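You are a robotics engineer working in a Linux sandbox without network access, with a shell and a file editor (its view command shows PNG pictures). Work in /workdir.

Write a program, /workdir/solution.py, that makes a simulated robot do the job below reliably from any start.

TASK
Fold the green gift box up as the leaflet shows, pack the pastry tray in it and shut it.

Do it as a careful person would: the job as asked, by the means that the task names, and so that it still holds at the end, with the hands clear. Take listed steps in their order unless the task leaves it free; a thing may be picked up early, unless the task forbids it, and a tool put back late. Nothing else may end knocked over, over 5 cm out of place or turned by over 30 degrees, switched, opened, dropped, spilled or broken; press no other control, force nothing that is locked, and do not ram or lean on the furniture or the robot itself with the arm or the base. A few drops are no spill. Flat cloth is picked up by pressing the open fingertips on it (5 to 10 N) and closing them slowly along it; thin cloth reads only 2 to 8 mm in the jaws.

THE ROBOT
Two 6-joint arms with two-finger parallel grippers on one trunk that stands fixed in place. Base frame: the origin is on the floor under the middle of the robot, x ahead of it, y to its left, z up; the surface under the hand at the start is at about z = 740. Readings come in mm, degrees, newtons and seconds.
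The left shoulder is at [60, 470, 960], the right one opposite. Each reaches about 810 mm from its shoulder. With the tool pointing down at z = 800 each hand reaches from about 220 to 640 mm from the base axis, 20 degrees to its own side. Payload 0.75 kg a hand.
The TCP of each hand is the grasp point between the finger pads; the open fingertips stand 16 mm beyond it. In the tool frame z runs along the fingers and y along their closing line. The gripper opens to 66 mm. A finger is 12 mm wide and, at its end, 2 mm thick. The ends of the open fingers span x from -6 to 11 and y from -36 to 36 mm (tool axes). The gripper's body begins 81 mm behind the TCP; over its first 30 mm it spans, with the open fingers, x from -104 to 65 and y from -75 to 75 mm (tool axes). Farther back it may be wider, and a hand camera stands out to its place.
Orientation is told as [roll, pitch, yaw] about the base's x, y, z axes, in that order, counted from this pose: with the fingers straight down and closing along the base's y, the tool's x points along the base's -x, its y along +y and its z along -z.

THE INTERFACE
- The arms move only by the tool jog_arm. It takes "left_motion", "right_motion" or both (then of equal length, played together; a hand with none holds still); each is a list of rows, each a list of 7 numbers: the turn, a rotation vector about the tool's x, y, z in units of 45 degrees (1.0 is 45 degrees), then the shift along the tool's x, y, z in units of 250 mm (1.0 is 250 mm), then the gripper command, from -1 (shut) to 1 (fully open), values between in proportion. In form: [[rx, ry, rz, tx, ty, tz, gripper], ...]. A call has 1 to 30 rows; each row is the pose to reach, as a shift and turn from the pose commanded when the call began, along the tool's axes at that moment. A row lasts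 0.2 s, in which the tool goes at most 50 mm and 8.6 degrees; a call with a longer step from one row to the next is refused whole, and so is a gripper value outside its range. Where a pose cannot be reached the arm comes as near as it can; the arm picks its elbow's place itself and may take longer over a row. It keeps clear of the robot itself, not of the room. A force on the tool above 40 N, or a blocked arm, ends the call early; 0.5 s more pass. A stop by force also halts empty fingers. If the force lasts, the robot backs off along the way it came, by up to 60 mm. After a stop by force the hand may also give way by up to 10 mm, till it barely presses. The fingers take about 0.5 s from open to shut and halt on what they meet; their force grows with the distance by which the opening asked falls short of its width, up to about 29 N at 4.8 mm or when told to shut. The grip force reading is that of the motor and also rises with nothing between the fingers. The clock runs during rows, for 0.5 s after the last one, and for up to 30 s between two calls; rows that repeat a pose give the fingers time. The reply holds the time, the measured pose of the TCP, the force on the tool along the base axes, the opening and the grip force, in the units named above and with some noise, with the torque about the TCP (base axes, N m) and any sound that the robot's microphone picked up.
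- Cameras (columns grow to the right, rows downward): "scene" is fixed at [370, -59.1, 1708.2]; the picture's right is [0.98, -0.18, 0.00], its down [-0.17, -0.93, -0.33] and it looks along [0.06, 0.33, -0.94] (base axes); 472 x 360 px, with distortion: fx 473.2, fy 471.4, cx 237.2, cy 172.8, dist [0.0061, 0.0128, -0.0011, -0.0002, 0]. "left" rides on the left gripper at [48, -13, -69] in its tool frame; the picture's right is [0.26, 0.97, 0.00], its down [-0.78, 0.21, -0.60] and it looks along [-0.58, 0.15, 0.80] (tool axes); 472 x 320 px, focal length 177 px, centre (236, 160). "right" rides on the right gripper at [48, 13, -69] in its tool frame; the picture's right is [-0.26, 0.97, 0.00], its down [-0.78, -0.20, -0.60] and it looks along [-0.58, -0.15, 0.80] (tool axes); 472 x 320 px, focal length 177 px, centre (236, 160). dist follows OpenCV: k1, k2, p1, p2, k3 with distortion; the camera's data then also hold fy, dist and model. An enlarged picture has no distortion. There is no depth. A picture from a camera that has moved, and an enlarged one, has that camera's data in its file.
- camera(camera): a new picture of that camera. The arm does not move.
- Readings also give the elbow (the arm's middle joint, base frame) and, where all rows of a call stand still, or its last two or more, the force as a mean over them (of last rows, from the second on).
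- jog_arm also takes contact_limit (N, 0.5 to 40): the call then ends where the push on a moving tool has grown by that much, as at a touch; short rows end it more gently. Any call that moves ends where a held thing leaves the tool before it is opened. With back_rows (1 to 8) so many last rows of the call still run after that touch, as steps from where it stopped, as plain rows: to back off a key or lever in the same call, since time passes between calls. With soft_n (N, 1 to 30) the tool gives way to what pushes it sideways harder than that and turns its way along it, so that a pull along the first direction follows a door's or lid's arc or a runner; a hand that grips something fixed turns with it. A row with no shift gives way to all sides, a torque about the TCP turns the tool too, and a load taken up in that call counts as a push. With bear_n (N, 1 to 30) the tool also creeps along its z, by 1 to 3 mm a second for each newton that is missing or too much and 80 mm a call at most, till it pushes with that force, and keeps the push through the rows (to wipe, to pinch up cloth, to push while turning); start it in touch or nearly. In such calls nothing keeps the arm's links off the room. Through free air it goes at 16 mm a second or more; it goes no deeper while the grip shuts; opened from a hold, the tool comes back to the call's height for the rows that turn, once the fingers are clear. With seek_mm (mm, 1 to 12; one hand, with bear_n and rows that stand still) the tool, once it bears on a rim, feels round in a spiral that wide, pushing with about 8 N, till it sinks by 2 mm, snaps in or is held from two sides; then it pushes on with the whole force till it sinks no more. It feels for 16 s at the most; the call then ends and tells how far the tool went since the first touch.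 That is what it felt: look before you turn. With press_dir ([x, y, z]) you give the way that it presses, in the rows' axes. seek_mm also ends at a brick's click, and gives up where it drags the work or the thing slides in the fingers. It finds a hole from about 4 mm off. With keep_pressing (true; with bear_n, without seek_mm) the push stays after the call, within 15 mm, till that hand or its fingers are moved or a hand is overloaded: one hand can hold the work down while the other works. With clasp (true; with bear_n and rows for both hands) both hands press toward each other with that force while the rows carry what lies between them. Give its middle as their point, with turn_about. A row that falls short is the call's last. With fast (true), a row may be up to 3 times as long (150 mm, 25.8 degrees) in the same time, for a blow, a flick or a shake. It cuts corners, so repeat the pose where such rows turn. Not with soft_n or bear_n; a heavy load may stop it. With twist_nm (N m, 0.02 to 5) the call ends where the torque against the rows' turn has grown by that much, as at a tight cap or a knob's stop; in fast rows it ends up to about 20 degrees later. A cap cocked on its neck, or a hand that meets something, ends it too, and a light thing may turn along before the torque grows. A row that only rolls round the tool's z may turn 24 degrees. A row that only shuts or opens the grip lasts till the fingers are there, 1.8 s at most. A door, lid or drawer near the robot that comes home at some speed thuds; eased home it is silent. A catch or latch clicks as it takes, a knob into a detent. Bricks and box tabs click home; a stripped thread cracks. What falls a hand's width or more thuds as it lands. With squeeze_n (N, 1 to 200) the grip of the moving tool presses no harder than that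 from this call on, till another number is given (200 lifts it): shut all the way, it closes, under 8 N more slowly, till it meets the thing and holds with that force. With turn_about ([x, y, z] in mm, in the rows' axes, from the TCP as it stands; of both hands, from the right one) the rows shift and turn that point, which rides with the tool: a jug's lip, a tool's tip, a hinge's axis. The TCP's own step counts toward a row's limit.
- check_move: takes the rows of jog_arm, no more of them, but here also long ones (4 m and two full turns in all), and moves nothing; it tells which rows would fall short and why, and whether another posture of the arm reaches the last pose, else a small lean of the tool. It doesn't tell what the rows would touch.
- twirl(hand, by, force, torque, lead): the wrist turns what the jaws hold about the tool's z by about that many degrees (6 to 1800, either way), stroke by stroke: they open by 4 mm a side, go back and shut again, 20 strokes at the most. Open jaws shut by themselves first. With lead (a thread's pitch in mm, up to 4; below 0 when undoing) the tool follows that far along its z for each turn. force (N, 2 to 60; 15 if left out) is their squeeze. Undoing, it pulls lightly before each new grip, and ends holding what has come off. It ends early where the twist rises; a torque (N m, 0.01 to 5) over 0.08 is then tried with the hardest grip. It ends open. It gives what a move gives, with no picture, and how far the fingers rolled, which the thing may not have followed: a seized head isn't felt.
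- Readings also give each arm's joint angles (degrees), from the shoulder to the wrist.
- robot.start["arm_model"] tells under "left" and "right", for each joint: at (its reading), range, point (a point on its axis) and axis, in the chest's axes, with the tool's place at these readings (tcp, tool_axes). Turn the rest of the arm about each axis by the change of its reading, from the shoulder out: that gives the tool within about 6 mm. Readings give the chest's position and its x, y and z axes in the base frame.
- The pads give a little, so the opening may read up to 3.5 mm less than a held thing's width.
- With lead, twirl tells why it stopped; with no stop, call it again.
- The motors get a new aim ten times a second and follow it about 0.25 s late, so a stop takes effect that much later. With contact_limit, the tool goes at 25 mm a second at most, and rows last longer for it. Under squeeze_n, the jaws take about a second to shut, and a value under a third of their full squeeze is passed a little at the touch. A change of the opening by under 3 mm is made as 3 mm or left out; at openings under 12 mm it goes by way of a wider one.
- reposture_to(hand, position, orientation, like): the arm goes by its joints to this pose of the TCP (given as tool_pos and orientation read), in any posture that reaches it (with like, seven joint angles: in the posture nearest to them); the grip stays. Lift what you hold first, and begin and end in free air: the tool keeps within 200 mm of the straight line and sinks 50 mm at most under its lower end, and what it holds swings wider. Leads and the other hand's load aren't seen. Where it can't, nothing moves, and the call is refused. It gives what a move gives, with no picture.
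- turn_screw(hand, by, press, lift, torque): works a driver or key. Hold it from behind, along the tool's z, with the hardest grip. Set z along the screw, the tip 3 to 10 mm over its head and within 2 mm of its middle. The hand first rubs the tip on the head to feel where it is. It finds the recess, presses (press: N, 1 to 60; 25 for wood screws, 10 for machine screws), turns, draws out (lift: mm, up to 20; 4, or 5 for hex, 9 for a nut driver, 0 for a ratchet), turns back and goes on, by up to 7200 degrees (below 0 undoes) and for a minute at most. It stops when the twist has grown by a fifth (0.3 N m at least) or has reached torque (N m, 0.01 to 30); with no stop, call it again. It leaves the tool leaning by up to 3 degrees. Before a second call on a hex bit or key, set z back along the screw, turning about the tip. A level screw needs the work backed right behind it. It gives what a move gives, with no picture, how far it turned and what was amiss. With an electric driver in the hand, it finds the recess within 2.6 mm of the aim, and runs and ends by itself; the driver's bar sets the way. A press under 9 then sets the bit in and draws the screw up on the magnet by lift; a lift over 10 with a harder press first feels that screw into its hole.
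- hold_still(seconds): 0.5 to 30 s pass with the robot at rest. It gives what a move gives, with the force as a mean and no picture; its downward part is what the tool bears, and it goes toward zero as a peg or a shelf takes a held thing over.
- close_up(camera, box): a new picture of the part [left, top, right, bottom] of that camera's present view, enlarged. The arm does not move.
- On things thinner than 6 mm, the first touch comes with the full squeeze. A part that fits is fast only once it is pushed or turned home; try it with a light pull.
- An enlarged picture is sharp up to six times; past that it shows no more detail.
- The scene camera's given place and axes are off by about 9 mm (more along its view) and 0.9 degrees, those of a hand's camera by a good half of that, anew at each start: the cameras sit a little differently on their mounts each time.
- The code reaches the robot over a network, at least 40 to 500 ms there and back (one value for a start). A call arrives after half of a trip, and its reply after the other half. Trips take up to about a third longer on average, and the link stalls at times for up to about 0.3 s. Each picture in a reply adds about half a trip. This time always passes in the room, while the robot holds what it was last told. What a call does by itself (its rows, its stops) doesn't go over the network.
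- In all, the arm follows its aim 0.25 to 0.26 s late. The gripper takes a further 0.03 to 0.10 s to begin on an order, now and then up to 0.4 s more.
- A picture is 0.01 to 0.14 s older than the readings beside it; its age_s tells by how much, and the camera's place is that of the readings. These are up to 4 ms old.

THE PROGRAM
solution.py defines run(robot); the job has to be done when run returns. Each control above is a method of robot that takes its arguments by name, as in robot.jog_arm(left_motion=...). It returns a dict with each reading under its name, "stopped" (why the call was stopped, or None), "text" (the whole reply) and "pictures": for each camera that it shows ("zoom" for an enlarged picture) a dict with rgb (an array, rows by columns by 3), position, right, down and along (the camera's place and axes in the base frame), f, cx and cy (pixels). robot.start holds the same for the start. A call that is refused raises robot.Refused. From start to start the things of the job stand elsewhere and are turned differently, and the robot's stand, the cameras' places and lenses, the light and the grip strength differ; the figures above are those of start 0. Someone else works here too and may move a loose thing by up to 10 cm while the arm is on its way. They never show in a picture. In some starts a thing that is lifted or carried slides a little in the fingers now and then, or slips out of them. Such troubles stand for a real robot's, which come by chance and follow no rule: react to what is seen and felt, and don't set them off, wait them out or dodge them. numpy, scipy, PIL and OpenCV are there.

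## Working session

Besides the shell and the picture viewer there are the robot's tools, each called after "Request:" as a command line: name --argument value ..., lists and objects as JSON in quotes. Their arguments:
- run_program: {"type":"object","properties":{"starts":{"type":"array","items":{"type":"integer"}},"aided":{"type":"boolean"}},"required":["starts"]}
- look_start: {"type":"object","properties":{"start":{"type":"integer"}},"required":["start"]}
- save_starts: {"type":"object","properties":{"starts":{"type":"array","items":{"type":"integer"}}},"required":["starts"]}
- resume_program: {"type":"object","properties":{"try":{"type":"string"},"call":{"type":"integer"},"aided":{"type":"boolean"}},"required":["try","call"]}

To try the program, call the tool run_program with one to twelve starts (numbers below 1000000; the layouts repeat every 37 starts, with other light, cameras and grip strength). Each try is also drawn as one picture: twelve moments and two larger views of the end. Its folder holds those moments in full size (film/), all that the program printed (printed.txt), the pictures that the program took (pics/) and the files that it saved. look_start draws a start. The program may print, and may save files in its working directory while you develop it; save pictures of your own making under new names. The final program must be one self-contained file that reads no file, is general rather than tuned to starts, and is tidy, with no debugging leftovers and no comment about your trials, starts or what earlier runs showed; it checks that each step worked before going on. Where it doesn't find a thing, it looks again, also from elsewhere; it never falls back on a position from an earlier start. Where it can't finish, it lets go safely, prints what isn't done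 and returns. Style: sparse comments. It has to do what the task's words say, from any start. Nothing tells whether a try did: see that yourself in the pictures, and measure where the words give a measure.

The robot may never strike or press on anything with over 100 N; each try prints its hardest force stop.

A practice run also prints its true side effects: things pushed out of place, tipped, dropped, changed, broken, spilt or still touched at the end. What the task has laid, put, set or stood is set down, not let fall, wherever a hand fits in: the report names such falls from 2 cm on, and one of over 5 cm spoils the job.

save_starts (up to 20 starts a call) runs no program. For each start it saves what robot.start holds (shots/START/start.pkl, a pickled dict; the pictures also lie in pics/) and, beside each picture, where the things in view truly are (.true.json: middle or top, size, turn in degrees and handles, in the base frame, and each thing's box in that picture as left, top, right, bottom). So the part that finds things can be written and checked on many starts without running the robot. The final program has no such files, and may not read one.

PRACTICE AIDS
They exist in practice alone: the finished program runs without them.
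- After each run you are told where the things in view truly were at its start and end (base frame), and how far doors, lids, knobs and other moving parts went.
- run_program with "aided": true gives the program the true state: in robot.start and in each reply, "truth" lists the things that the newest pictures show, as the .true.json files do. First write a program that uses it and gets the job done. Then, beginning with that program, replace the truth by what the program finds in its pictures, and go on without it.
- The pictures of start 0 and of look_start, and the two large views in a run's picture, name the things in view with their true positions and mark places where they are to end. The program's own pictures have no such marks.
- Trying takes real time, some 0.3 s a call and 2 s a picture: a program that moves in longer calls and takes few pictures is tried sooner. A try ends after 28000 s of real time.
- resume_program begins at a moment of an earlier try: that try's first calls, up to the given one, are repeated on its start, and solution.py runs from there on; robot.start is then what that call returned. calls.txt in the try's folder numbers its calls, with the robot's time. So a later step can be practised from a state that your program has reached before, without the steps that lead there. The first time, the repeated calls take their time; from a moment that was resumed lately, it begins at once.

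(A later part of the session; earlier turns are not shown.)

```bash
cd /workdir && cat src/eyes.py src/tray.py src/job.py
```

```text
def find_box(view, box, yaws):
    """Place and heading of the box, folded as it is thought to be, in a scene picture, or None."""
    cell = 4.0
    x, y = np.meshgrid(np.arange(-150, 950, cell), np.arange(-700, 800, cell), indexing='ij')
    pixels = view.project(np.dstack([x, y, np.full_like(x, TABLE)]))
    votes = (view.holds(pixels, 0) * view.sample(view.card, pixels)).astype(np.float32)
    best = 0.35, None
    for yaw in yaws:
        shape = np.zeros((151, 151), np.uint8)
        for name, (R, t) in box.frames({**box.state, 'yaw': yaw}).items():
            shadow = view.on_plane(view.project(PANELS[name][3] @ R.T + t), TABLE) - box.at(0, 0, 0)
            cv2.fillPoly(shape, [np.round(shadow[:, 1::-1] / cell + 75).astype(np.int32)], 1)
        shape = 2.0 * shape - cv2.dilate(shape, np.ones((11, 11)))
        score = cv2.matchTemplate(votes, shape.astype(np.float32), cv2.TM_CCORR) / np.abs(shape).sum()
        i, j = np.unravel_index(score.argmax(), score.shape)
        if score[i, j] > best[0]:
            best = score[i, j], (x[i + 75, j + 75], y[i + 75, j + 75], yaw)
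    return best[1]


def nudged(pose, x):
    return pose[0] + x[:3], rot(np.radians(x[3:6])) @ pose[1]


def sight_blank(view, box, spread, reach):
    """Pose of a camera in the frame of the flat blank and the root of its information, or None."""
    frames, best = box.frames(), (None, 60, None)
    for guess in np.vstack([np.zeros(6), np.random.default_rng(0).normal(0, 0.45, (6 * (reach > 12), 6)) * spread]):
        reaches = [r for r in (24, 16, 10, 6, 4, 3, 3) if r <= reach]
        fit = fit_edges([view], lambda x: (frames, [nudged((view.p, view.R), x)]), guess, spread, reaches)
        best = max(best, fit, key=lambda fit: fit[1])
    if best[0] is None:
        return None
    (p, R), (axes, origin) = nudged((view.p, view.R), best[0]), frames['base']
    cover = np.linalg.inv(best[2]) + np.diag([0.4] * 3 + [0.08] * 3) ** 2
    return axes.T @ (p - origin), axes.T @ R, np.linalg.cholesky(np.linalg.inv(cover)).T


class Eyes:
    """The three cameras, calibrated together with the arms on the flat blank."""

    ARM_SPREAD = np.array([1.5, 1.5, 1.5, 2.5, 2.5, 2.5, 3, 3, 2, 5, 5, 7, 0.5, 0.5, 0.5])
    SCENE_SPREAD = np.array([7, 7, 12, 0.8, 0.8, 0.8])

    def __init__(self, rig):
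        self.rig, self.robot = rig, rig.robot
        self.nominal = View(rig.robot.start['pictures']['scene'])
        self.errors = np.zeros(6)
        self.sightings, self.places, self.fingers = [], [], []
        self.told_mounts = {}
        for name, arm in rig.arms.items():
            view, (p, R) = View(rig.robot.start['pictures'][name]), arm.told
            self.told_mounts[name] = R.T @ (view.p - p), R.T @ view.R

    def scene(self, points=None):
        """A scene picture, enlarged to the given points if there are any."""
        if points is None:
            view = View(self.robot.camera(camera='scene')['pictures']['scene'])
        else:
            pixels = self.nominal.project(points, nudged((self.nominal.p, self.nominal.R), self.errors))
            middle = (pixels.min(0) + pixels.max(0)) / 2
            half = self.nominal.size / 2 * np.clip(((np.ptp(pixels, axis=0) + 20) / self.nominal.size).max(), 0.2, 1)
            middle = np.clip(middle, half, self.nominal.size - half)
            view = View(self.robot.close_up(camera='scene', box=np.r_[middle - half, middle + half].tolist())['pictures']['zoom'])
        view.p, view.R = nudged((self.nominal.p, self.nominal.R), self.errors)
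        return view

    def hand(self, arm):
        view = View(self.robot.camera(camera=arm.name)['pictures'][arm.name])
        offset, axes = self.told_mounts[arm.name]
        R = view.R @ axes.T
        arm.q = arm.chain.solve(view.p - R @ offset, R, arm.q)
        view.p, view.R = arm.eye()
        return view

    def survey(self, box, arms):
        """Sight the flat blank with the scene camera and these hands, and refit the calibration and its place."""
        sure = len(self.places) >= 2
        view = self.scene(box.corners())
        box.fit([view], [], [20, 20, 6])
        sighting = sight_blank(view, box, 1.5 * self.SCENE_SPREAD, 6)
        if sighting is None or agreement([view], box.frames()) < 0.55:
            raise Failed('the blank is not where it was')
        self.sightings.append((len(self.places), None, None, *sighting))
        for arm in arms:
            view = self.hand(arm)
            sighting = sight_blank(view, box, np.repeat([7, 2.0] if sure else [20, 5.0], 3), 16 if sure else 24)
            if sighting is not None:
                self.sightings.append((len(self.places), arm, arm.q, *sighting))
            for sign in (1, -1):
                corners = finger_corners(view, arm.name, arm.width, sign) if arm.width > 60 else None
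                if corners is not None:
                    self.fingers.append((arm, finger_points(arm.width, sign)[1:3], (corners - view.c) / view.f))
        self.places.append(box.place().tolist())
        self.calibrate()
        box.put(self.places[-1])

    def calibrate(self):
        arms = list(self.rig.arms.values())
        spread = np.r_[self.ARM_SPREAD, self.ARM_SPREAD, self.SCENE_SPREAD]

        def misses(x):
            errors, places, out = dict(zip(arms, x[:30].reshape(2, 15))), x[36:].reshape(-1, 3), [x[:36] / spread]
            for index, arm, q, p, R, weight in self.sightings:
                eye, axes = arm.eye(q, errors[arm]) if arm else nudged((self.nominal.p, self.nominal.R), x[30:36])
                heading = turn(UP, places[index, 2])
                origin = np.r_[places[index, :2], TABLE + CARD / 2]
                out.append(weight @ np.r_[origin + heading @ p - eye, np.degrees(rotvec(heading @ R @ axes.T))])
            mounts = {arm: arm.mount(errors[arm]) for arm in arms}
            for arm, points, rays in self.fingers:
                local = (points - mounts[arm][0]) @ mounts[arm][1]
                out.append(((local[:, :2] / local[:, 2:] - rays) / 0.008).ravel())
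            return np.concatenate(out)

        x = np.r_[arms[0].errors, arms[1].errors, self.errors, np.ravel(self.places)]
        x = least_squares(misses, x, loss='soft_l1', f_scale=2, x_scale='jac', max_nfev=20).x
        arms[0].errors, arms[1].errors, self.errors, self.places = x[:15], x[15:30], x[30:36], x[36:].reshape(-1, 3).tolist()
        self.misfit = misses(x)
TRAY = np.array([130.0, 55.0, 28.0])


def tray_pattern(yaw, cell):
    """The tray from above: five pale crescents on a dark ground, with some table round it."""
    steps = np.arange(-round(76 / cell), round(76 / cell) + 1) * cell
    a, b, _ = (np.dstack([*np.meshgrid(steps, steps, indexing='ij'), 0 * np.outer(steps, steps)]) @ turn(UP, yaw)).transpose(2, 0, 1)
    soft = lambda depth: np.clip(0.5 + depth / max(cell, 2.5), 0, 1)
    dark = soft(64 - np.abs(a)) * soft(26.5 - np.abs(b))
    for middle in 23.2 * np.arange(-2, 3):
        dark -= soft(7.5 - 0.007 * b ** 2 - np.abs(a - middle - 8.5 + 0.017 * b ** 2)) * soft(23.5 - np.abs(b))
    mask = ((np.abs(a) < 72) & (np.abs(b) < 35)).astype(np.float32)
    return (mask * (cv2.GaussianBlur(dark, (0, 0), 10 / cell) - dark)).astype(np.float32), mask


def match_tray(view, low, high, yaws, cell, height):
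    x, y = np.meshgrid(*(np.arange(a - 78, b + 78, cell) for a, b in zip(low, high)), indexing='ij')
    pixels = view.project(np.dstack([x, y, np.full_like(x, height)]))
    blur = 0.35 * cell * view.f[0] / np.linalg.norm(view.p - [x.mean(), y.mean(), height])
    shade = np.log(view.sample(cv2.GaussianBlur(view.light, (0, 0), blur), pixels) + 15).astype(np.float32)
    known = view.holds(pixels, 0) & (view.sample(view.green, pixels) < 0.1)
    known &= shade > np.log(0.22 * np.percentile(view.light, 85) + 15)
    known = cv2.erode(known.astype(np.float32), np.ones((3, 3)))
    smooth = lambda image: cv2.GaussianBlur(image, (0, 0), 10 / cell)
    shade = (shade - smooth(shade * known) / (smooth(known) + 1e-4)) * known
    best = 0, None
    for yaw in yaws:
        pattern, mask = tray_pattern(yaw, cell)
        total = lambda image, shape: cv2.matchTemplate(image, shape, cv2.TM_CCORR)
        n, s, p = total(known, mask) + 1e-3, total(shade, mask), total(known, pattern)
        score = (total(shade, pattern) - s * p / n) / np.sqrt(
            (np.abs(total(shade ** 2, mask) - s * s / n) + 0.002 * n) * (np.abs(total(known, pattern ** 2) - p * p / n) + 1))
        score *= np.sqrt(np.clip(n / mask.sum(), 0, 1))
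        i, j = np.unravel_index(score.argmax(), score.shape)
        if score[i, j] > best[0]:
            best = score[i, j], np.array([x[i + len(mask) // 2, 0], y[0, j + len(mask) // 2], yaw])
    return best


def find_tray(view, low, high, height=TABLE + 14):
    """Middle and heading of the tray within these x and y bounds, or None."""
    score, place = match_tray(view, low, high, range(0, 360, 10), 3.0, height)
    if score < 0.3:
        return None
    score, place = match_tray(view, place[:2] - 5, place[:2] + 5, place[2] + np.arange(-8, 8.1, 1), 1.0, height)
    out('   tray', place, score)
    return place if score > 0.45 else None
FREE = np.zeros(3)
X, Y = np.eye(3)[:2]
NEAREST = 272
TRAY_STAND = np.array([480.0, -330.0, 90.0])
CREASES = [['front'], ['back', 'lid'], ['lid', 'tuck']] + [
    [f'{side} {name}' for name in names] for side in SIDES for names in (['outer', 'top'], ['front ear'], ['back ear'], ['wing'])]


def point(x, y, height):
    return np.array([x, y, TABLE + height])


def overhang(R, way=UP):
    """How far the corners of the shut fingertips stand out from their middle along a direction."""
    return 5.1 * abs(R[:, 0] @ way) + 2 * abs(R[:, 1] @ way)


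class Table:
    """Finding the box, keeping track of it and moving it about."""

    def __init__(self, robot):
        self.robot, self.rig = robot, Rig(robot)
        self.left, self.right = self.rig.left, self.rig.right
        self.eyes = Eyes(self.rig)
        self.box, self.tray, self.locked, self.retries = Box(350, 100, 0), None, [], 0

    def rest_pose(self, arm):
        return point(330, 430 * arm.side, 230), DOWN

    def withdraw(self, *arms, height=130):
        self.rig.travel({arm: (*self.rest_pose(arm), OPEN) for arm in arms}, height)
        for arm in arms:
            if arm.adrift:
                self.rig.place(arm, *self.rest_pose(arm))

    def let_go(self):
        """Open the hands, draw them back along the fingers and take them to their rests."""
        self.rig.carrying = False
        for arm in self.right, self.left:
            with suppress(Failed, self.robot.Refused):
                tip, R = arm.pose()
                self.rig.move({arm: [(tip, R, OPEN if arm.width > 1.5 else None, FREE)]}, rest=2, squeeze_n=200)
                if tip[2] < TABLE + 200:
                    self.rig.move({arm: [(tip + 80 * unit(UP - 3 * R[:, 2]),)]}, speed=70)
        for arm in self.right, self.left:
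            try:
                self.withdraw(arm, height=200)
            except (Failed, self.robot.Refused):
                self.rig.place(arm, *self.rest_pose(arm))

    def face_box(self, x, y, height, roll):
        """Point both open hands at the box from this place of the wrists."""
        goals = {}
        for arm in self.left, self.right:
            wrist = point(x, y * arm.side, height)
            back = unit(wrist - self.box.at(30, 0, 0) - 90 * arm.side * Y)
            goals[arm] = wrist - 216 * back, hand_axes(back, turn(UP, -roll * arm.side) @ Y), OPEN
        self.rig.travel(goals, rest=2)

    def locate(self):
        """Find the box anew with the scene camera."""
        turns = np.arange(-180, 180, 5) if self.box.state['lid'] < 30 else np.arange(-60, 60, 5)
        place = find_box(self.eyes.scene(), self.box, self.box.state['yaw'] + turns)
        if place is None:
            raise Failed('the box is not in sight')
        self.box.put([*place[:2], (place[2] + 90) % 360 - 90])
        self.box.fit([self.eyes.scene(self.box.corners())], [], [20, 20, 6])
        say(self, 'located')

    def look(self, arms, names=(), spread=8, scans=()):
        """Refit the box's place and these angles to new pictures."""
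        views = [self.eyes.hand(arm) for arm in arms] + [self.eyes.scene(self.box.corners())]
        keep_views(self, views, names)
        for group in scans:
            self.box.scan(views, group)
        count = self.box.fit(views, list(names), [8, 8, 3] + [spread] * len(names))
        say(self, 'look %d %.2f' % (count, agreement(views, self.box.frames())))
        if count < 50 or agreement(views, self.box.frames()) < 0.55:
            raise Failed('the box is not as it was expected')

    def inspect(self):
        """Find the box and all its angles, from above and from both sides."""
        self.locate()
        self.face_box(360, 430, 340, 90)
        loose = [names for names in CREASES if not any(names[0].startswith(side) for side in self.locked) or 'wing' in names[0]]
        self.look([self.left, self.right], list(dict.fromkeys(sum(loose, []))), 5, 2 * loose)

    def approach(self, goals, height):
        """Bring the hands over their goals, see that the box is still there, and go down."""
        self.rig.travel({arm: (np.r_[tip[:2], max(tip[2], TABLE + height)], R, grip) for arm, (tip, R, grip) in goals.items()}, height, 1)
        before = self.box.at(0, 0, 0)
        self.look(goals)
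        self.rig.move({arm: [(goal[0] + self.box.at(0, 0, 0) - before,)] for arm, goal in goals.items()})

    def survey(self, stations):
        """Calibrate on the flat blank, looking at it from these stations."""
        for station in stations:
            self.face_box(*station)
            self.eyes.survey(self.box, [self.left, self.right])
            say(self, 'survey')
            out('     n', len(self.eyes.sightings), len(self.eyes.fingers), 'misfit', np.abs(self.eyes.misfit).max())

    def look_round(self):
        for arm in self.left, self.right:
            self.rig.place(arm, *self.rest_pose(arm))
        self.locate()
        self.survey([(400, 250, 340, 0), (270, 290, 270, 75)])
        xs = self.box.corners()[:, 0]
        self.middle = np.clip((xs.min() + xs.max()) / 2 - 30, 335, 385)
        self.far = max(xs.max() - 4, self.middle + 208)

    def near(self, goal, gap, angle):
        off = self.box.place() - goal
        return np.hypot(*off[:2]) < gap and abs(off[2]) < angle

    def pressing(self, arm, spots, path):
        """Fingertip poses that follow the first of these spots which the arm can reach all along the blank's path."""
        for spot in spots:
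            tips = [point(x, y, CARD) + turn(UP, yaw) @ [*spot, 0] for x, y, yaw in path]
            for lean in 10, 20, 30, 38:
                R = hand_axes(leaning((80 + lean) * arm.side, lean), Y)
                if min(tip[0] for tip in tips) > NEAREST and all(
                        arm.posture(tip, R) is not None for tip in [tips[0] + 60 * UP, *tips[::3], tips[-1] + 50 * UP]):
                    return [(tip + overhang(R) * UP, R) for tip in tips]
        return None

    def slide(self, goal, spots):
        """Press a fingertip of each given hand on the blank and slide it, clear of the far limit."""
        start = self.box.place()
        corners = (self.box.corners() - self.box.at(0, 0, 0)) @ self.box.axes()
        depth = lambda yaw: (corners @ turn(UP, yaw)[0]).max()
        path = np.linspace(start, goal, 6 + int(abs(goal[2] - start[2]) / 5))
        path[1:, 0] = [min(x, self.far - depth(yaw)) for x, _, yaw in path[1:]]
        paths = {arm: self.pressing(arm, choices, path) for arm, choices in spots.items()}
        if None in paths.values():
            return False
        self.approach({arm: (path[0][0] + 15 * UP, path[0][1], 0) for arm, path in paths.items()}, 60)
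        self.rig.move({arm: [path[0], (None, None, None, -9 * UP)] for arm, path in paths.items()}, speed=40)
        self.rig.move({arm: path[1:] for arm, path in paths.items()}, speed=80, rest=1)
        say(self, 'slid', *paths)
        self.rig.move({arm: [(None, None, None, FREE), (path[-1][0] + 50 * UP,)] for arm, path in paths.items()})
        self.withdraw(*paths)
        return True

    def slide_blank(self, goal):
        x, y, yaw = self.box.place()
        pair = {self.left: [(150, 100), (170, 40), (78, 108), (0, 120), (100, 0)],
                self.right: [(0, -170), (0, -120), (-78, -108), (-75, 0), (78, -108)]}
        strokes = np.clip(goal[2] + 3 - yaw, [-125, -70, -35], [125, 70, 35])
        if abs(y) > 70 or not any(self.slide([*goal[:2], yaw + stroke], pair) for stroke in strokes):
            self.slide([*goal[:2], yaw], {self.left if y > -40 else self.right: [(u, 0) for u in (30, 80, 140, -70)]})

    def slide_box(self, goal):
        """Take the box by its front wall and slide it as far toward the goal as a hand reaches."""
        places, options = np.linspace(self.box.place(), goal, 10), []
        for lean, (arm, across), sign in product((0, 0.35, 0.7), ((self.right, 45), (self.left, -45)), (1, -1)):
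            path = []
            for x, y, yaw in places:
                u, v, _ = turn(UP, yaw).T
                tip, R = point(x, y, 36) - 53 * u + across * v, hand_axes(UP + lean * np.sign(across) * v, sign * u)
                postures = [arm.posture(tip + height * UP, R) for height in (0, 65)]
                if any(q is None or abs(q[5]) > 2.6 for q in postures):
                    break
                path.append((tip, R))
            options.append((arm, path))
        arm, path = max(options, key=lambda option: len(option[1]))
        if len(path) < 3:
            raise Failed('the box is out of reach')
        self.approach({arm: (path[0][0] + 35 * UP, path[0][1], 32)}, 100)
        self.rig.move({arm: [path[0], (None, None, 0)]}, speed=80, rest=2)
        self.rig.move({arm: path[1:]}, speed=80, spin=30, rest=1)
        say(self, 'turned', arm)
        self.rig.move({arm: [(None, None, 32), (None, None, None, None, 0.3), (path[-1][0] + 60 * UP,)]})
        self.box.put(places[len(path) - 1])
        self.withdraw(arm)

    def bring_box(self, goal):
        for _ in range(8):
            if self.near(goal, 25, 10):
                return
            (self.slide_box if self.box.state['front'] > 60 else self.slide_blank)(goal)
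            self.locate()
        raise Failed('the box could not be brought between the hands')

    def lay_out(self):
        """Slide the blank between the arms, its front to the right one, and calibrate there."""
        self.locate()
        self.bring_box([self.middle, 0, 90])
        self.survey([(330, 200, 300, 90), (420, 230, 270, 10), (290, 260, 230, 120)])


class Carrying(Table):
    """Finding the tray and carrying it with the right hand."""

    def tray_grip(self, place):
        """The most upright tool axes with which the hand can take the tray there."""
        arm, tip = self.right, point(*place[:2], 9)
        toward = np.degrees(np.arctan2(*(arm.shoulder - tip)[1::-1]))
        for lean in range(0, 41, 4):
            options = []
            for sign in 1, -1:
                R = hand_axes(leaning(toward, lean), sign * turn(UP, place[2]) @ Y)
                postures = [arm.posture(tip + 20 * R[:, 0] * (h > 0) + h * UP, R) for h in (0, 110)]
                if all(q is not None for q in postures):
                    options.append((abs(postures[0][5]) + 9 * (tip[0] + 104 * -R[0, 0] < 200), R))
            if options:
                return min(options, key=lambda option: option[0])[1]
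        raise Failed('the tray is out of reach')

    def search_tray(self):
        bounds = [180, -520], [700, 250]
        self.tray = find_tray(self.eyes.scene(), *bounds)
        for x, y in (400, -330), (480, -200), (330, -200):
            if self.tray is None:
                self.rig.travel({self.right: (point(x, y, 200), DOWN, OPEN)}, 200, 2)
                self.tray = find_tray(self.eyes.hand(self.right), *bounds)
        if self.tray is None:
            raise Failed('the tray is not in sight')

    def see_tray(self):
        """Bring the open hand over the tray and find it with that hand's camera."""
        arm = self.right
        for _ in range(5):
            R = self.tray_grip(self.tray)
            self.rig.travel({arm: (point(*self.tray[:2], 119) + 20 * R[:, 0], R, OPEN)}, rest=2)
            place = find_tray(self.eyes.hand(arm), self.tray[:2] - 110, self.tray[:2] + 110)
            if place is None:
                self.withdraw(arm)
                self.search_tray()
                continue
            moved, self.tray = place - self.tray, place
            if np.hypot(*moved[:2]) < 20 and abs(np.sin(np.radians(moved[2]))) < 0.2:
                return
        raise Failed('the tray could not be seen closely')

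    def pick_tray(self):
        """Lift the tray a little, and tell how high over its foot the fingertips hold it."""
        arm = self.right
        self.see_tray()
        R = self.tray_grip(self.tray)
        tip = point(*self.tray[:2], max(15, 8 + 27 * abs(R[2, 1])))
        self.rig.move({arm: [(tip - 55 * R[:, 2], R), (tip - 30 * R[:, 2],)]}, rest=1)
        self.rig.move({arm: [(tip,)]}, speed=60, rest=1)
        say(self, 'at tray', arm)
        if arm.pose()[0][2] > tip[2] + 7:
            raise Failed('the fingers did not get round the tray')
        arm.grip = 0
        self.rig.move({arm: [(tip,)]}, rest=5, squeeze_n=6)
        say(self, 'gripped', arm)
        if not 47 < arm.width < 60:
            raise Failed('the tray is not between the fingers')
        height, self.rig.carrying = arm.pose()[0][2] - TABLE, True
        self.rig.move({arm: [(tip + 18 * UP,)]}, speed=50)
        return height

    def put_tray(self, tip, opening):
        arm = self.right
        self.rig.move({arm: [(tip - 2 * UP,)]}, speed=40, rest=2)
        say(self, 'set down', arm)
        self.rig.carrying = False
        self.rig.move({arm: [(None, None, opening)]}, rest=2, squeeze_n=200)
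        self.rig.move({arm: [(tip + 70 * UP,)]}, speed=80)

    def clear_tray(self):
        """Stand the tray beside the room that the folding needs."""
        arm = self.right
        self.withdraw(self.left, arm)
        self.search_tray()
        if self.tray[0] > 450 and self.tray[1] < -310:
            return
        tip = point(*TRAY_STAND[:2], self.pick_tray())
        spin = (TRAY_STAND[2] - self.tray[2] + 90) % 180 - 90
        tracks = []
        for angle in spin, spin - np.copysign(180, spin):
            goals = [(arm.aim()[0] * (1 - k) + k * (tip + 18 * UP), turn(UP, k * angle) @ arm.aim()[1]) for k in (0.5, 1)]
            tracks.append(arm.track(goals, 120, 35))
        self.rig.play({arm: max(tracks, key=arm.leeway)})
        self.put_tray(tip, OPEN)
        self.tray = TRAY_STAND.copy()
        self.withdraw(arm)
```

```bash
cd /workdir && cat src/fold1.py src/fold2.py
```

```text
WALL, LID, TUCK = 55.0, 99.7, 48.7
LID_NEAR = [378, 0, 180]


class Crease:
    """A crease: a point on it, the way in which its panel lies when flat and the way in which it folds."""

    def __init__(self, origin, out, up):
        self.origin, self.out, self.up = origin, out, up

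    def along(self, angle):
        return np.cos(np.radians(angle)) * self.out + np.sin(np.radians(angle)) * self.up

    def at(self, radius, angle, under=0.0):
        return self.origin + radius * self.along(angle) - under * self.along(angle + 90)

    def angle_of(self, place, under=0.0):
        out, up = np.array([self.out, self.up]) @ (place - self.origin)
        return (np.degrees(np.arctan2(up, out) + under / np.hypot(out, up)) + 90) % 360 - 90

    def hand(self, lean):
        """Tool axes that lean outward and close across a level crease."""
        return hand_axes(self.along(90 - lean), self.along(-lean) * np.sign(self.out[1]))

    def finger(self, place, lean, width=OPEN):
        """The goal that brings the inner edge of the outer fingertip to the place."""
        return place - width / 2 * self.along(-lean), self.hand(lean), width


class Walls(Carrying):
    """Raising the front and back walls. Card springs back, so each is folded far past its place."""

    def crease(self, name, across=0):
        """The crease of that panel, this far along it from the box's middle line."""
        parent, at, axis, _ = PANELS[name]
        R, t = self.box.frames()[parent]
        return Crease(t + R @ (at + across * np.abs(axis)), R @ np.cross(UP, axis), R[:, 2])

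    def demand(self, name, least):
        if self.box.state[name] < least:
            raise Failed(f'the {name} panel stands at only {self.box.state[name]:.0f} degrees')

    def hold(self, holder, spot, R, worker, goal, height):
        """Press the holder's fingertips on a spot of the box while the worker takes its place."""
        self.approach({holder: (self.box.at(*spot) + 15 * UP, R, 0), worker: goal}, height)
        self.rig.move({holder: [(self.box.at(*spot) + overhang(R) * UP,), (None, None, None, -14 * UP)]}, speed=40)
        say(self, 'holding', holder)
        if abs(holder.pose()[0][2] - holder.aim()[0][2]) > 7:
            raise Failed('the holding hand is not on the box')

    def unhold(self, holder, aside=0):
        tip, R = holder.aim()
        tip = tip - 70 * R[:, 2]
        self.rig.move({holder: [(None, None, None, FREE), (tip,), (tip + aside * holder.side * Y,)]})

    def pry(self, worker, crease, length, angle=40, heft=3):
        """Slide a finger along the table against the flat panel's edge, lift the edge by friction and let go."""
        edge = lambda a, gap=0: crease.finger(crease.at(length + gap, a, 0.9), 10)
        force = lambda a, lift: -(8 + min(self.retries, 3)) * crease.along(a) + lift * crease.along(a + 90)
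        self.rig.move({worker: [edge(8, 8)]})
        self.rig.move({worker: [edge(0, 6), (None, None, None, -10 * UP), (*edge(0), force(0, -3), 0.8)]}, speed=30)
        say(self, 'bearing', worker)
        length -= 1 + 1.3 * np.clip((worker.aim()[0] - worker.pose()[0]) @ crease.out, -3, 6)
        self.rig.move({worker: [(*edge(0), force(0, -3), 0.3), (*edge(0), force(0, 0), 0.3), (*edge(3), force(3, heft / 3), 0.6)]
                       + [(*edge(a), force(a, heft)) for a in np.linspace(10, angle, 4)]}, speed=80, rest=1)
        say(self, 'pried', worker)
        self.rig.move({worker: [(*edge(angle - 10, 18), FREE)]})

    def overbend(self, arm, goal, angle_of, target):
        """Fold on till the hand's place tells the target angle, and wait there for the crease to set."""
        aim = target
        for _ in range(4):
            self.rig.move({arm: [goal(aim)]}, speed=30, rest=3)
            short = target - angle_of()
            if short < 1.5:
                break
            aim += min(short, 6)
        self.rig.take(self.robot.hold_still(seconds=4))
        say(self, 'held %.0f %.0f' % (aim, angle_of()), arm)

    def raise_front(self):
        worker, holder = self.right, self.left
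        self.bring_box([self.middle, 0, 90])
        crease = self.crease('front', -28)
        self.hold(holder, (16, -28, CARD), crease.hand(-33), worker, crease.finger(crease.at(75, 0) + 25 * UP, 10), 90)
        crease = self.crease('front', -28)
        if self.box.state['front'] < 7:
            self.pry(worker, crease, WALL)
            self.box.state['front'] = 12
        self.rig.move({worker: [(crease.at(75, 25), crease.hand(40), 0)]}, rest=1)
        self.look([worker, holder], ['front'])
        self.demand('front', 6)
        crease = self.crease('front', -28)
        goal = lambda a: (crease.at(np.interp(a, [20, 70], [52, 44]), a, 3.3), None, None,
                          np.interp(a, [0, 20, 130, 150], [1, 3, 5, 10]) * crease.along(a + 90))
        self.rig.move({worker: [(crease.at(64, 0) + UP, crease.hand(40)), (crease.at(52, 0),)]}, speed=40)
        self.rig.move({worker: [goal(a) for a in np.linspace(8, 135, 9)]}, speed=60)
        self.overbend(worker, goal, lambda: crease.angle_of(worker.pose()[0], 3.3), 153)
        self.rig.move({worker: [goal(130), goal(110), (goal(85)[0], None, None, FREE), (crease.at(110, 45),)]}, speed=80, rest=1)
        self.box.state.update({'front': 89, 'left front ear': -20, 'right front ear': -20})
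        self.look([worker, holder], ['front', 'left front ear', 'right front ear'], 10)
        self.demand('front', 82)
        self.unhold(holder)

    def raise_back(self):
        worker, holder = self.left, self.right
        self.bring_box([self.middle, 0, 90])
        state = self.box.state
        if state['back'] < 8 and state['lid'] < 8:
            self.lift_tuck()
            self.curl_lid()
        else:
            back, lid = self.crease('back'), state['back'] + state['lid']
            tip = back.at(WALL, state['back']) + 170 * back.along(lid)
            self.hold(holder, (-11, 0, CARD), back.hand(-22), worker, (tip, back.hand(min(90 - lid, 55)), OPEN), 200)
        self.look([worker, holder], ['back', 'lid', 'tuck'])
        self.demand('back', 8)
        self.fold_back()

    def lift_tuck(self):
        worker, holder = self.left, self.right
        crease = self.crease('tuck')
        if self.box.state['tuck'] < 7:
            self.hold(holder, (150, 0, CARD), hand_axes(leaning(-112, 40), Y), worker, crease.finger(crease.at(60, 0) + 25 * UP, 10), 75)
            self.pry(worker, self.crease('tuck'), TUCK)
            self.box.state['tuck'] = 12
            self.rig.move({worker: [crease.finger(crease.at(70, 25), 50, 40)]}, rest=1)
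            self.unhold(holder)
        self.hold(holder, (-11, 0, CARD), crease.hand(-22), worker, crease.finger(crease.at(70, 25), 50, 40), 50)
        self.look([worker], ['tuck'])
        self.demand('tuck', 6)

    def curl_lid(self):
        """Pinch the tuck and swing it up, so that the lid stays clear of the table."""
        worker = self.left
        back, tuck = self.crease('back'), self.crease('tuck')
        on_tuck = lambda wall, lid, flap, depth: back.at(WALL, wall) + LID * back.along(lid) + (TUCK - depth) * back.along(flap)
        self.rig.move({worker: [tuck.finger(tuck.at(TUCK + 9, 0) + UP, 50, 40), tuck.finger(tuck.at(TUCK - 6, 0) + UP / 2, 50, 40)]}, speed=40)
        self.rig.move({worker: [back.finger(on_tuck(*pose) - 2 * UP, 50, 40) for pose in [(0, 0, 14, 8), (4, 10, 26, 14), (9, 24, 40, 22)]]
                       + [(on_tuck(9, 24, 40, 22), None, 0)]}, speed=60, rest=2)
        say(self, 'tuck pinched', worker)
        goal = lambda wall, lid, flap: (on_tuck(wall, lid, flap, 22), back.hand(90 - flap))
        self.rig.move({worker: [goal(22, 42, 48), goal(40, 66, 62), goal(60, 90, 75)]}, speed=100, rest=6)
        self.rig.move({worker: [goal(42, 66, 60), goal(22, 38, 42), (None, None, OPEN)]}, speed=100, rest=2)
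        self.box.state.update({'back': 22, 'lid': 14, 'tuck': 6})

    def fold_back(self):
        """Pinch the lid and push it along, which folds the back wall over and bends the lid back."""
        worker, holder = self.left, self.right
        back = self.crease('back')
        on_lid = lambda wall, lid, depth: back.at(WALL, wall) + depth * back.along(lid)
        wall0, lid0 = min(self.box.state['back'], 89), self.box.state['back'] + self.box.state['lid']
        self.rig.move({worker: [(on_lid(wall0, lid0, 84), back.hand(90 - lid0)), (None, None, None, None, 0.4), (None, None, 0)]}, speed=80, rest=2)
        say(self, 'pinched', worker)

        def goal(wall):
            lid = np.interp(wall, [wall0, 90, 155], [lid0, 55, 71])
            return on_lid(wall, lid, 84), back.hand(90 - lid), 0, -np.interp(wall, [23, 70, 130, 150], [1, 5, 5, 10]) * back.along(lid)

        self.rig.move({worker: [goal(a) for a in np.linspace(wall0, 135, 9)[1:]]}, speed=50)
        self.overbend(worker, goal, lambda: back.angle_of(worker.pose()[0] + 84 * worker.pose()[1][:, 2]), 157)
        self.rig.move({worker: [goal(130), goal(110), (on_lid(96, 78, 84), back.hand(12), 0, FREE)]}, speed=60, rest=3)
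        self.rig.move({worker: [(on_lid(90, 60, 84), back.hand(30)), (None, None, 40), (on_lid(90, 60, 175),)]}, speed=90, rest=1)
        self.box.state.update({'back': 88, 'lid': -32, 'left back ear': -26, 'right back ear': -26})
        self.look([worker, holder], ['back', 'lid', 'tuck', 'left back ear', 'right back ear'], 10)
        self.demand('back', 79)
        self.unhold(holder)
        self.withdraw(worker, holder, height=200)
class Sides(Walls):
    """Folding in the ears and rolling the side walls over them, with the lid toward the robot."""

    def crew(self, side):
        """The hand that works on this side of the box, and the one that holds the box."""
        return (self.right, self.left) if side == 'left' else (self.left, self.right)

    def outward(self, side):
        return SIDES[side] * self.box.axes()[:, 1]

    def ear_goal(self, side, wall, angle):
        crease = self.crease(f'{side} {wall} ear', 68.5 if wall == 'back' else -68.5)
        out, forth = (0.45, 0.22) if wall == 'front' else (0.58, 0.45)
        back = UP + np.interp(angle, [20, 110], [1, out]) * self.outward(side) + np.interp(angle, [70, 130], [0, forth]) * crease.up
        R, push = hand_axes(back, Y), crease.along(angle + 90)
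        tip = crease.at(38, angle, CARD / 2 + overhang(R, push))
        return point(*tip[:2], np.interp(angle, [60, 150], [18, 10])), R, 0, 1.3 * push * (angle > -10)

    def fold_ears(self, side):
        worker, holder = self.crew(side)
        self.bring_box(LID_NEAR)
        walls = [wall for wall in ('front', 'back') if self.box.state[f'{side} {wall} ear'] < 65]
        for wall in walls:
            name = f'{side} {wall} ear'
            start = lambda: self.ear_goal(side, wall, min(self.box.state[name], 0) - 20)[:2]
            behind = lambda: start()[0] - 28 * self.crease(name).up
            outside = behind() + 45 * self.outward(side) + 15 * UP, start()[1], 0
            if wall == walls[0]:
                self.hold(holder, (-12, -40 * SIDES[side], CARD), self.crease(side + ' outer').hand(-20), worker, outside, 85)
            self.rig.move({worker: [outside, (behind(),), start()]}, speed=90)
            self.rig.move({worker: [self.ear_goal(side, wall, a) for a in (0, 20, 40, 60, 80, 100, 120, 135, 148)]}, speed=60, rest=15)
            say(self, 'swept', worker)
            tip, R = self.ear_goal(side, wall, 60)[:2]
            self.rig.move({worker: [self.ear_goal(side, wall, a) for a in (130, 110, 90)]
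                           + [(tip, R, 0, FREE), (tip + 45 * self.outward(side) + 20 * UP,)]}, speed=80)
            self.box.state[name] = 85
        ears = [side + ' front ear', side + ' back ear']
        self.look([worker, holder], ['front', 'back', 'lid'] + ears, scans=[[ear] for ear in ears])
        for ear in ears:
            self.demand(ear, 65)
        if walls:
            self.unhold(holder)

    def square_walls(self, side):
        """Bear on both ears and draw them together, which sets the front and back walls upright."""
        worker = self.crew(side)[0]
        u = self.box.axes()[:, 0]
        R = hand_axes(UP + self.outward(side), u * SIDES[side])
        tip, outside = self.box.at(0, 70 * SIDES[side], 51), self.box.at(0, 130 * SIDES[side], 75)
        self.rig.move({worker: [(outside, R, OPEN), (tip + 20 * UP,)]})
        self.rig.move({worker: [(tip,), (None, None, None, -6 * UP), (None, None, 38, None, 1.2)]}, speed=50, rest=5)
        say(self, 'squared', worker)
        self.rig.move({worker: [(tip + 20 * UP, None, None, FREE), (outside,)]})

    def roll_side(self, side):
        worker, holder = self.crew(side)
        self.bring_box(LID_NEAR)
        outer = self.crease(side + ' outer', -18)
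        ready = outer.finger(outer.at(125, 0) + 40 * UP, 10)
        self.hold(holder, (-12, -28 * SIDES[side], CARD), outer.hand(-20), worker, ready, 85)
        if self.box.state[side + ' outer'] < 10:
            if min(self.box.state['front'], self.box.state['back']) < 86:
                self.square_walls(side)
                self.rig.move({worker: [ready]})
            if self.box.state[side + ' top'] < 4:
                top = self.crease(side + ' top', -18)
                top.origin += 3.4 * top.out
                self.pry(worker, top, 56.1, 55, 1)
                self.box.state[side + ' top'] = 8
        outer = self.crease(side + ' outer')
        self.rig.move({worker: [(outer.at(135, 0) + 25 * UP, outer.hand(50), 0)]}, rest=1)
        self.look([worker], ['front', 'back', side + ' top'], 5)
        self.demand(side + ' top', 3.5)
        clicks = self.rig.clicks
        self.roll_over(side)
        self.seat_tab(side)
        for _ in range(2):
            if self.rig.clicks == clicks:
                self.press_rim(side)
        self.withdraw(worker, holder)
        self.look([], ['front', 'back', 'lid', side + ' outer'], scans=[[side + ' outer', side + ' top']])
        self.demand(side + ' outer', 82)
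        if self.rig.clicks == clicks and self.retries < 2:
            raise Failed(f'the {side} wall did not click home')
        self.locked.append(side)

    def roll_over(self, side):
        """Scoop the side panels up, fold them between the fingers and pinch the tabs over the base."""
        worker, holder = self.crew(side)
        outer = self.crease(side + ' outer')

        def goal(wall, fold, radius, lean=None, width=None):
            inner = outer.at(55.1, wall) + 6.8 * outer.along(wall + fold / 2) + radius * outer.along(wall + fold)
            inner -= CARD / 2 * outer.along(wall + fold + 90)
            if lean is None:
                gap = outer.at(55.1 - radius, wall, CARD / 2) - inner
                lean, width = -np.degrees(np.arctan2(gap @ UP, gap @ outer.out)), np.linalg.norm(gap)
            tip = inner + (width / 2 + 2 * (fold < 80)) * outer.along(-lean)
            return tip, outer.hand(lean), width, -np.interp(fold, [90, 130], [0, 4]) * UP

        self.rig.move({worker: [(outer.at(124, 0) + UP,), (outer.at(107, 0) + UP / 2,)]}, speed=40)
        stages = [(0, 18, 45, 50, 0), (12, 25, 38, 50, 0), (30, 35, 33, 52, 25), (50, 50, 34, 55, 48), (65, 70, 35, 55, 58),
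                  (80, 90, 35, 52, 58), (90, 110, 37), (90, 130, 42), (90, 148, 47)]
        self.rig.move({worker: [goal(*stage) for stage in stages]}, speed=50)
        say(self, 'rolled', worker)
        self.unhold(holder, 30)
        self.rig.move({worker: [goal(90, 160, 47), (outer.at(11, 90, -3.4), outer.hand(-4), 0, -6 * UP)]}, speed=30, rest=4)
        say(self, 'pinched', worker)
        if worker.width > 13:
            self.rig.move({worker: [(None, None, None, -18 * UP)]}, rest=5)
            say(self, 'pinched down', worker)

    def seat_tab(self, side):
        """Stroke the pinched wall down with a light grip, so that its tabs stay at their slots."""
        worker, holder = self.crew(side)
        outer = self.crease(side + ' outer')
        self.rig.move({worker: [(worker.pose()[0], outer.hand(-7), None, -6 * UP)]}, rest=2, squeeze_n=7)
        self.rig.move({worker: [(None, None, None, -22 * UP)]}, rest=2)
        say(self, 'borne', worker)
        tip = worker.pose()[0]
        self.rig.move({worker: [(tip, None, None, -6 * UP), (None, None, OPEN, FREE)]}, rest=2, squeeze_n=200)
        tip = tip + 12 * outer.out
        self.rig.move({worker: [(tip + 10 * UP, outer.hand(0)), (point(*tip[:2], 82),)]}, speed=80, rest=1)
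        self.box.state.update({side + ' outer': 90, side + ' top': 90, side + ' front ear': 90, side + ' back ear': 90})
        self.look([worker, holder], ['front', 'back', 'lid', side + ' outer'])
        self.demand(side + ' outer', 80)

    def press_rim(self, side):
        worker, rim = self.crew(side)[0], self.box.at(0, 84.5 * SIDES[side], 57)
        self.rig.move({worker: [(rim + 12 * UP, None, 0)]}, rest=1)
        self.rig.move({worker: [(rim,), (None, None, None, -18 * UP)]}, speed=40, rest=1)
        say(self, 'pressed', worker)
        self.rig.move({worker: [(None, None, None, FREE), (rim + 30 * UP,)]})
```

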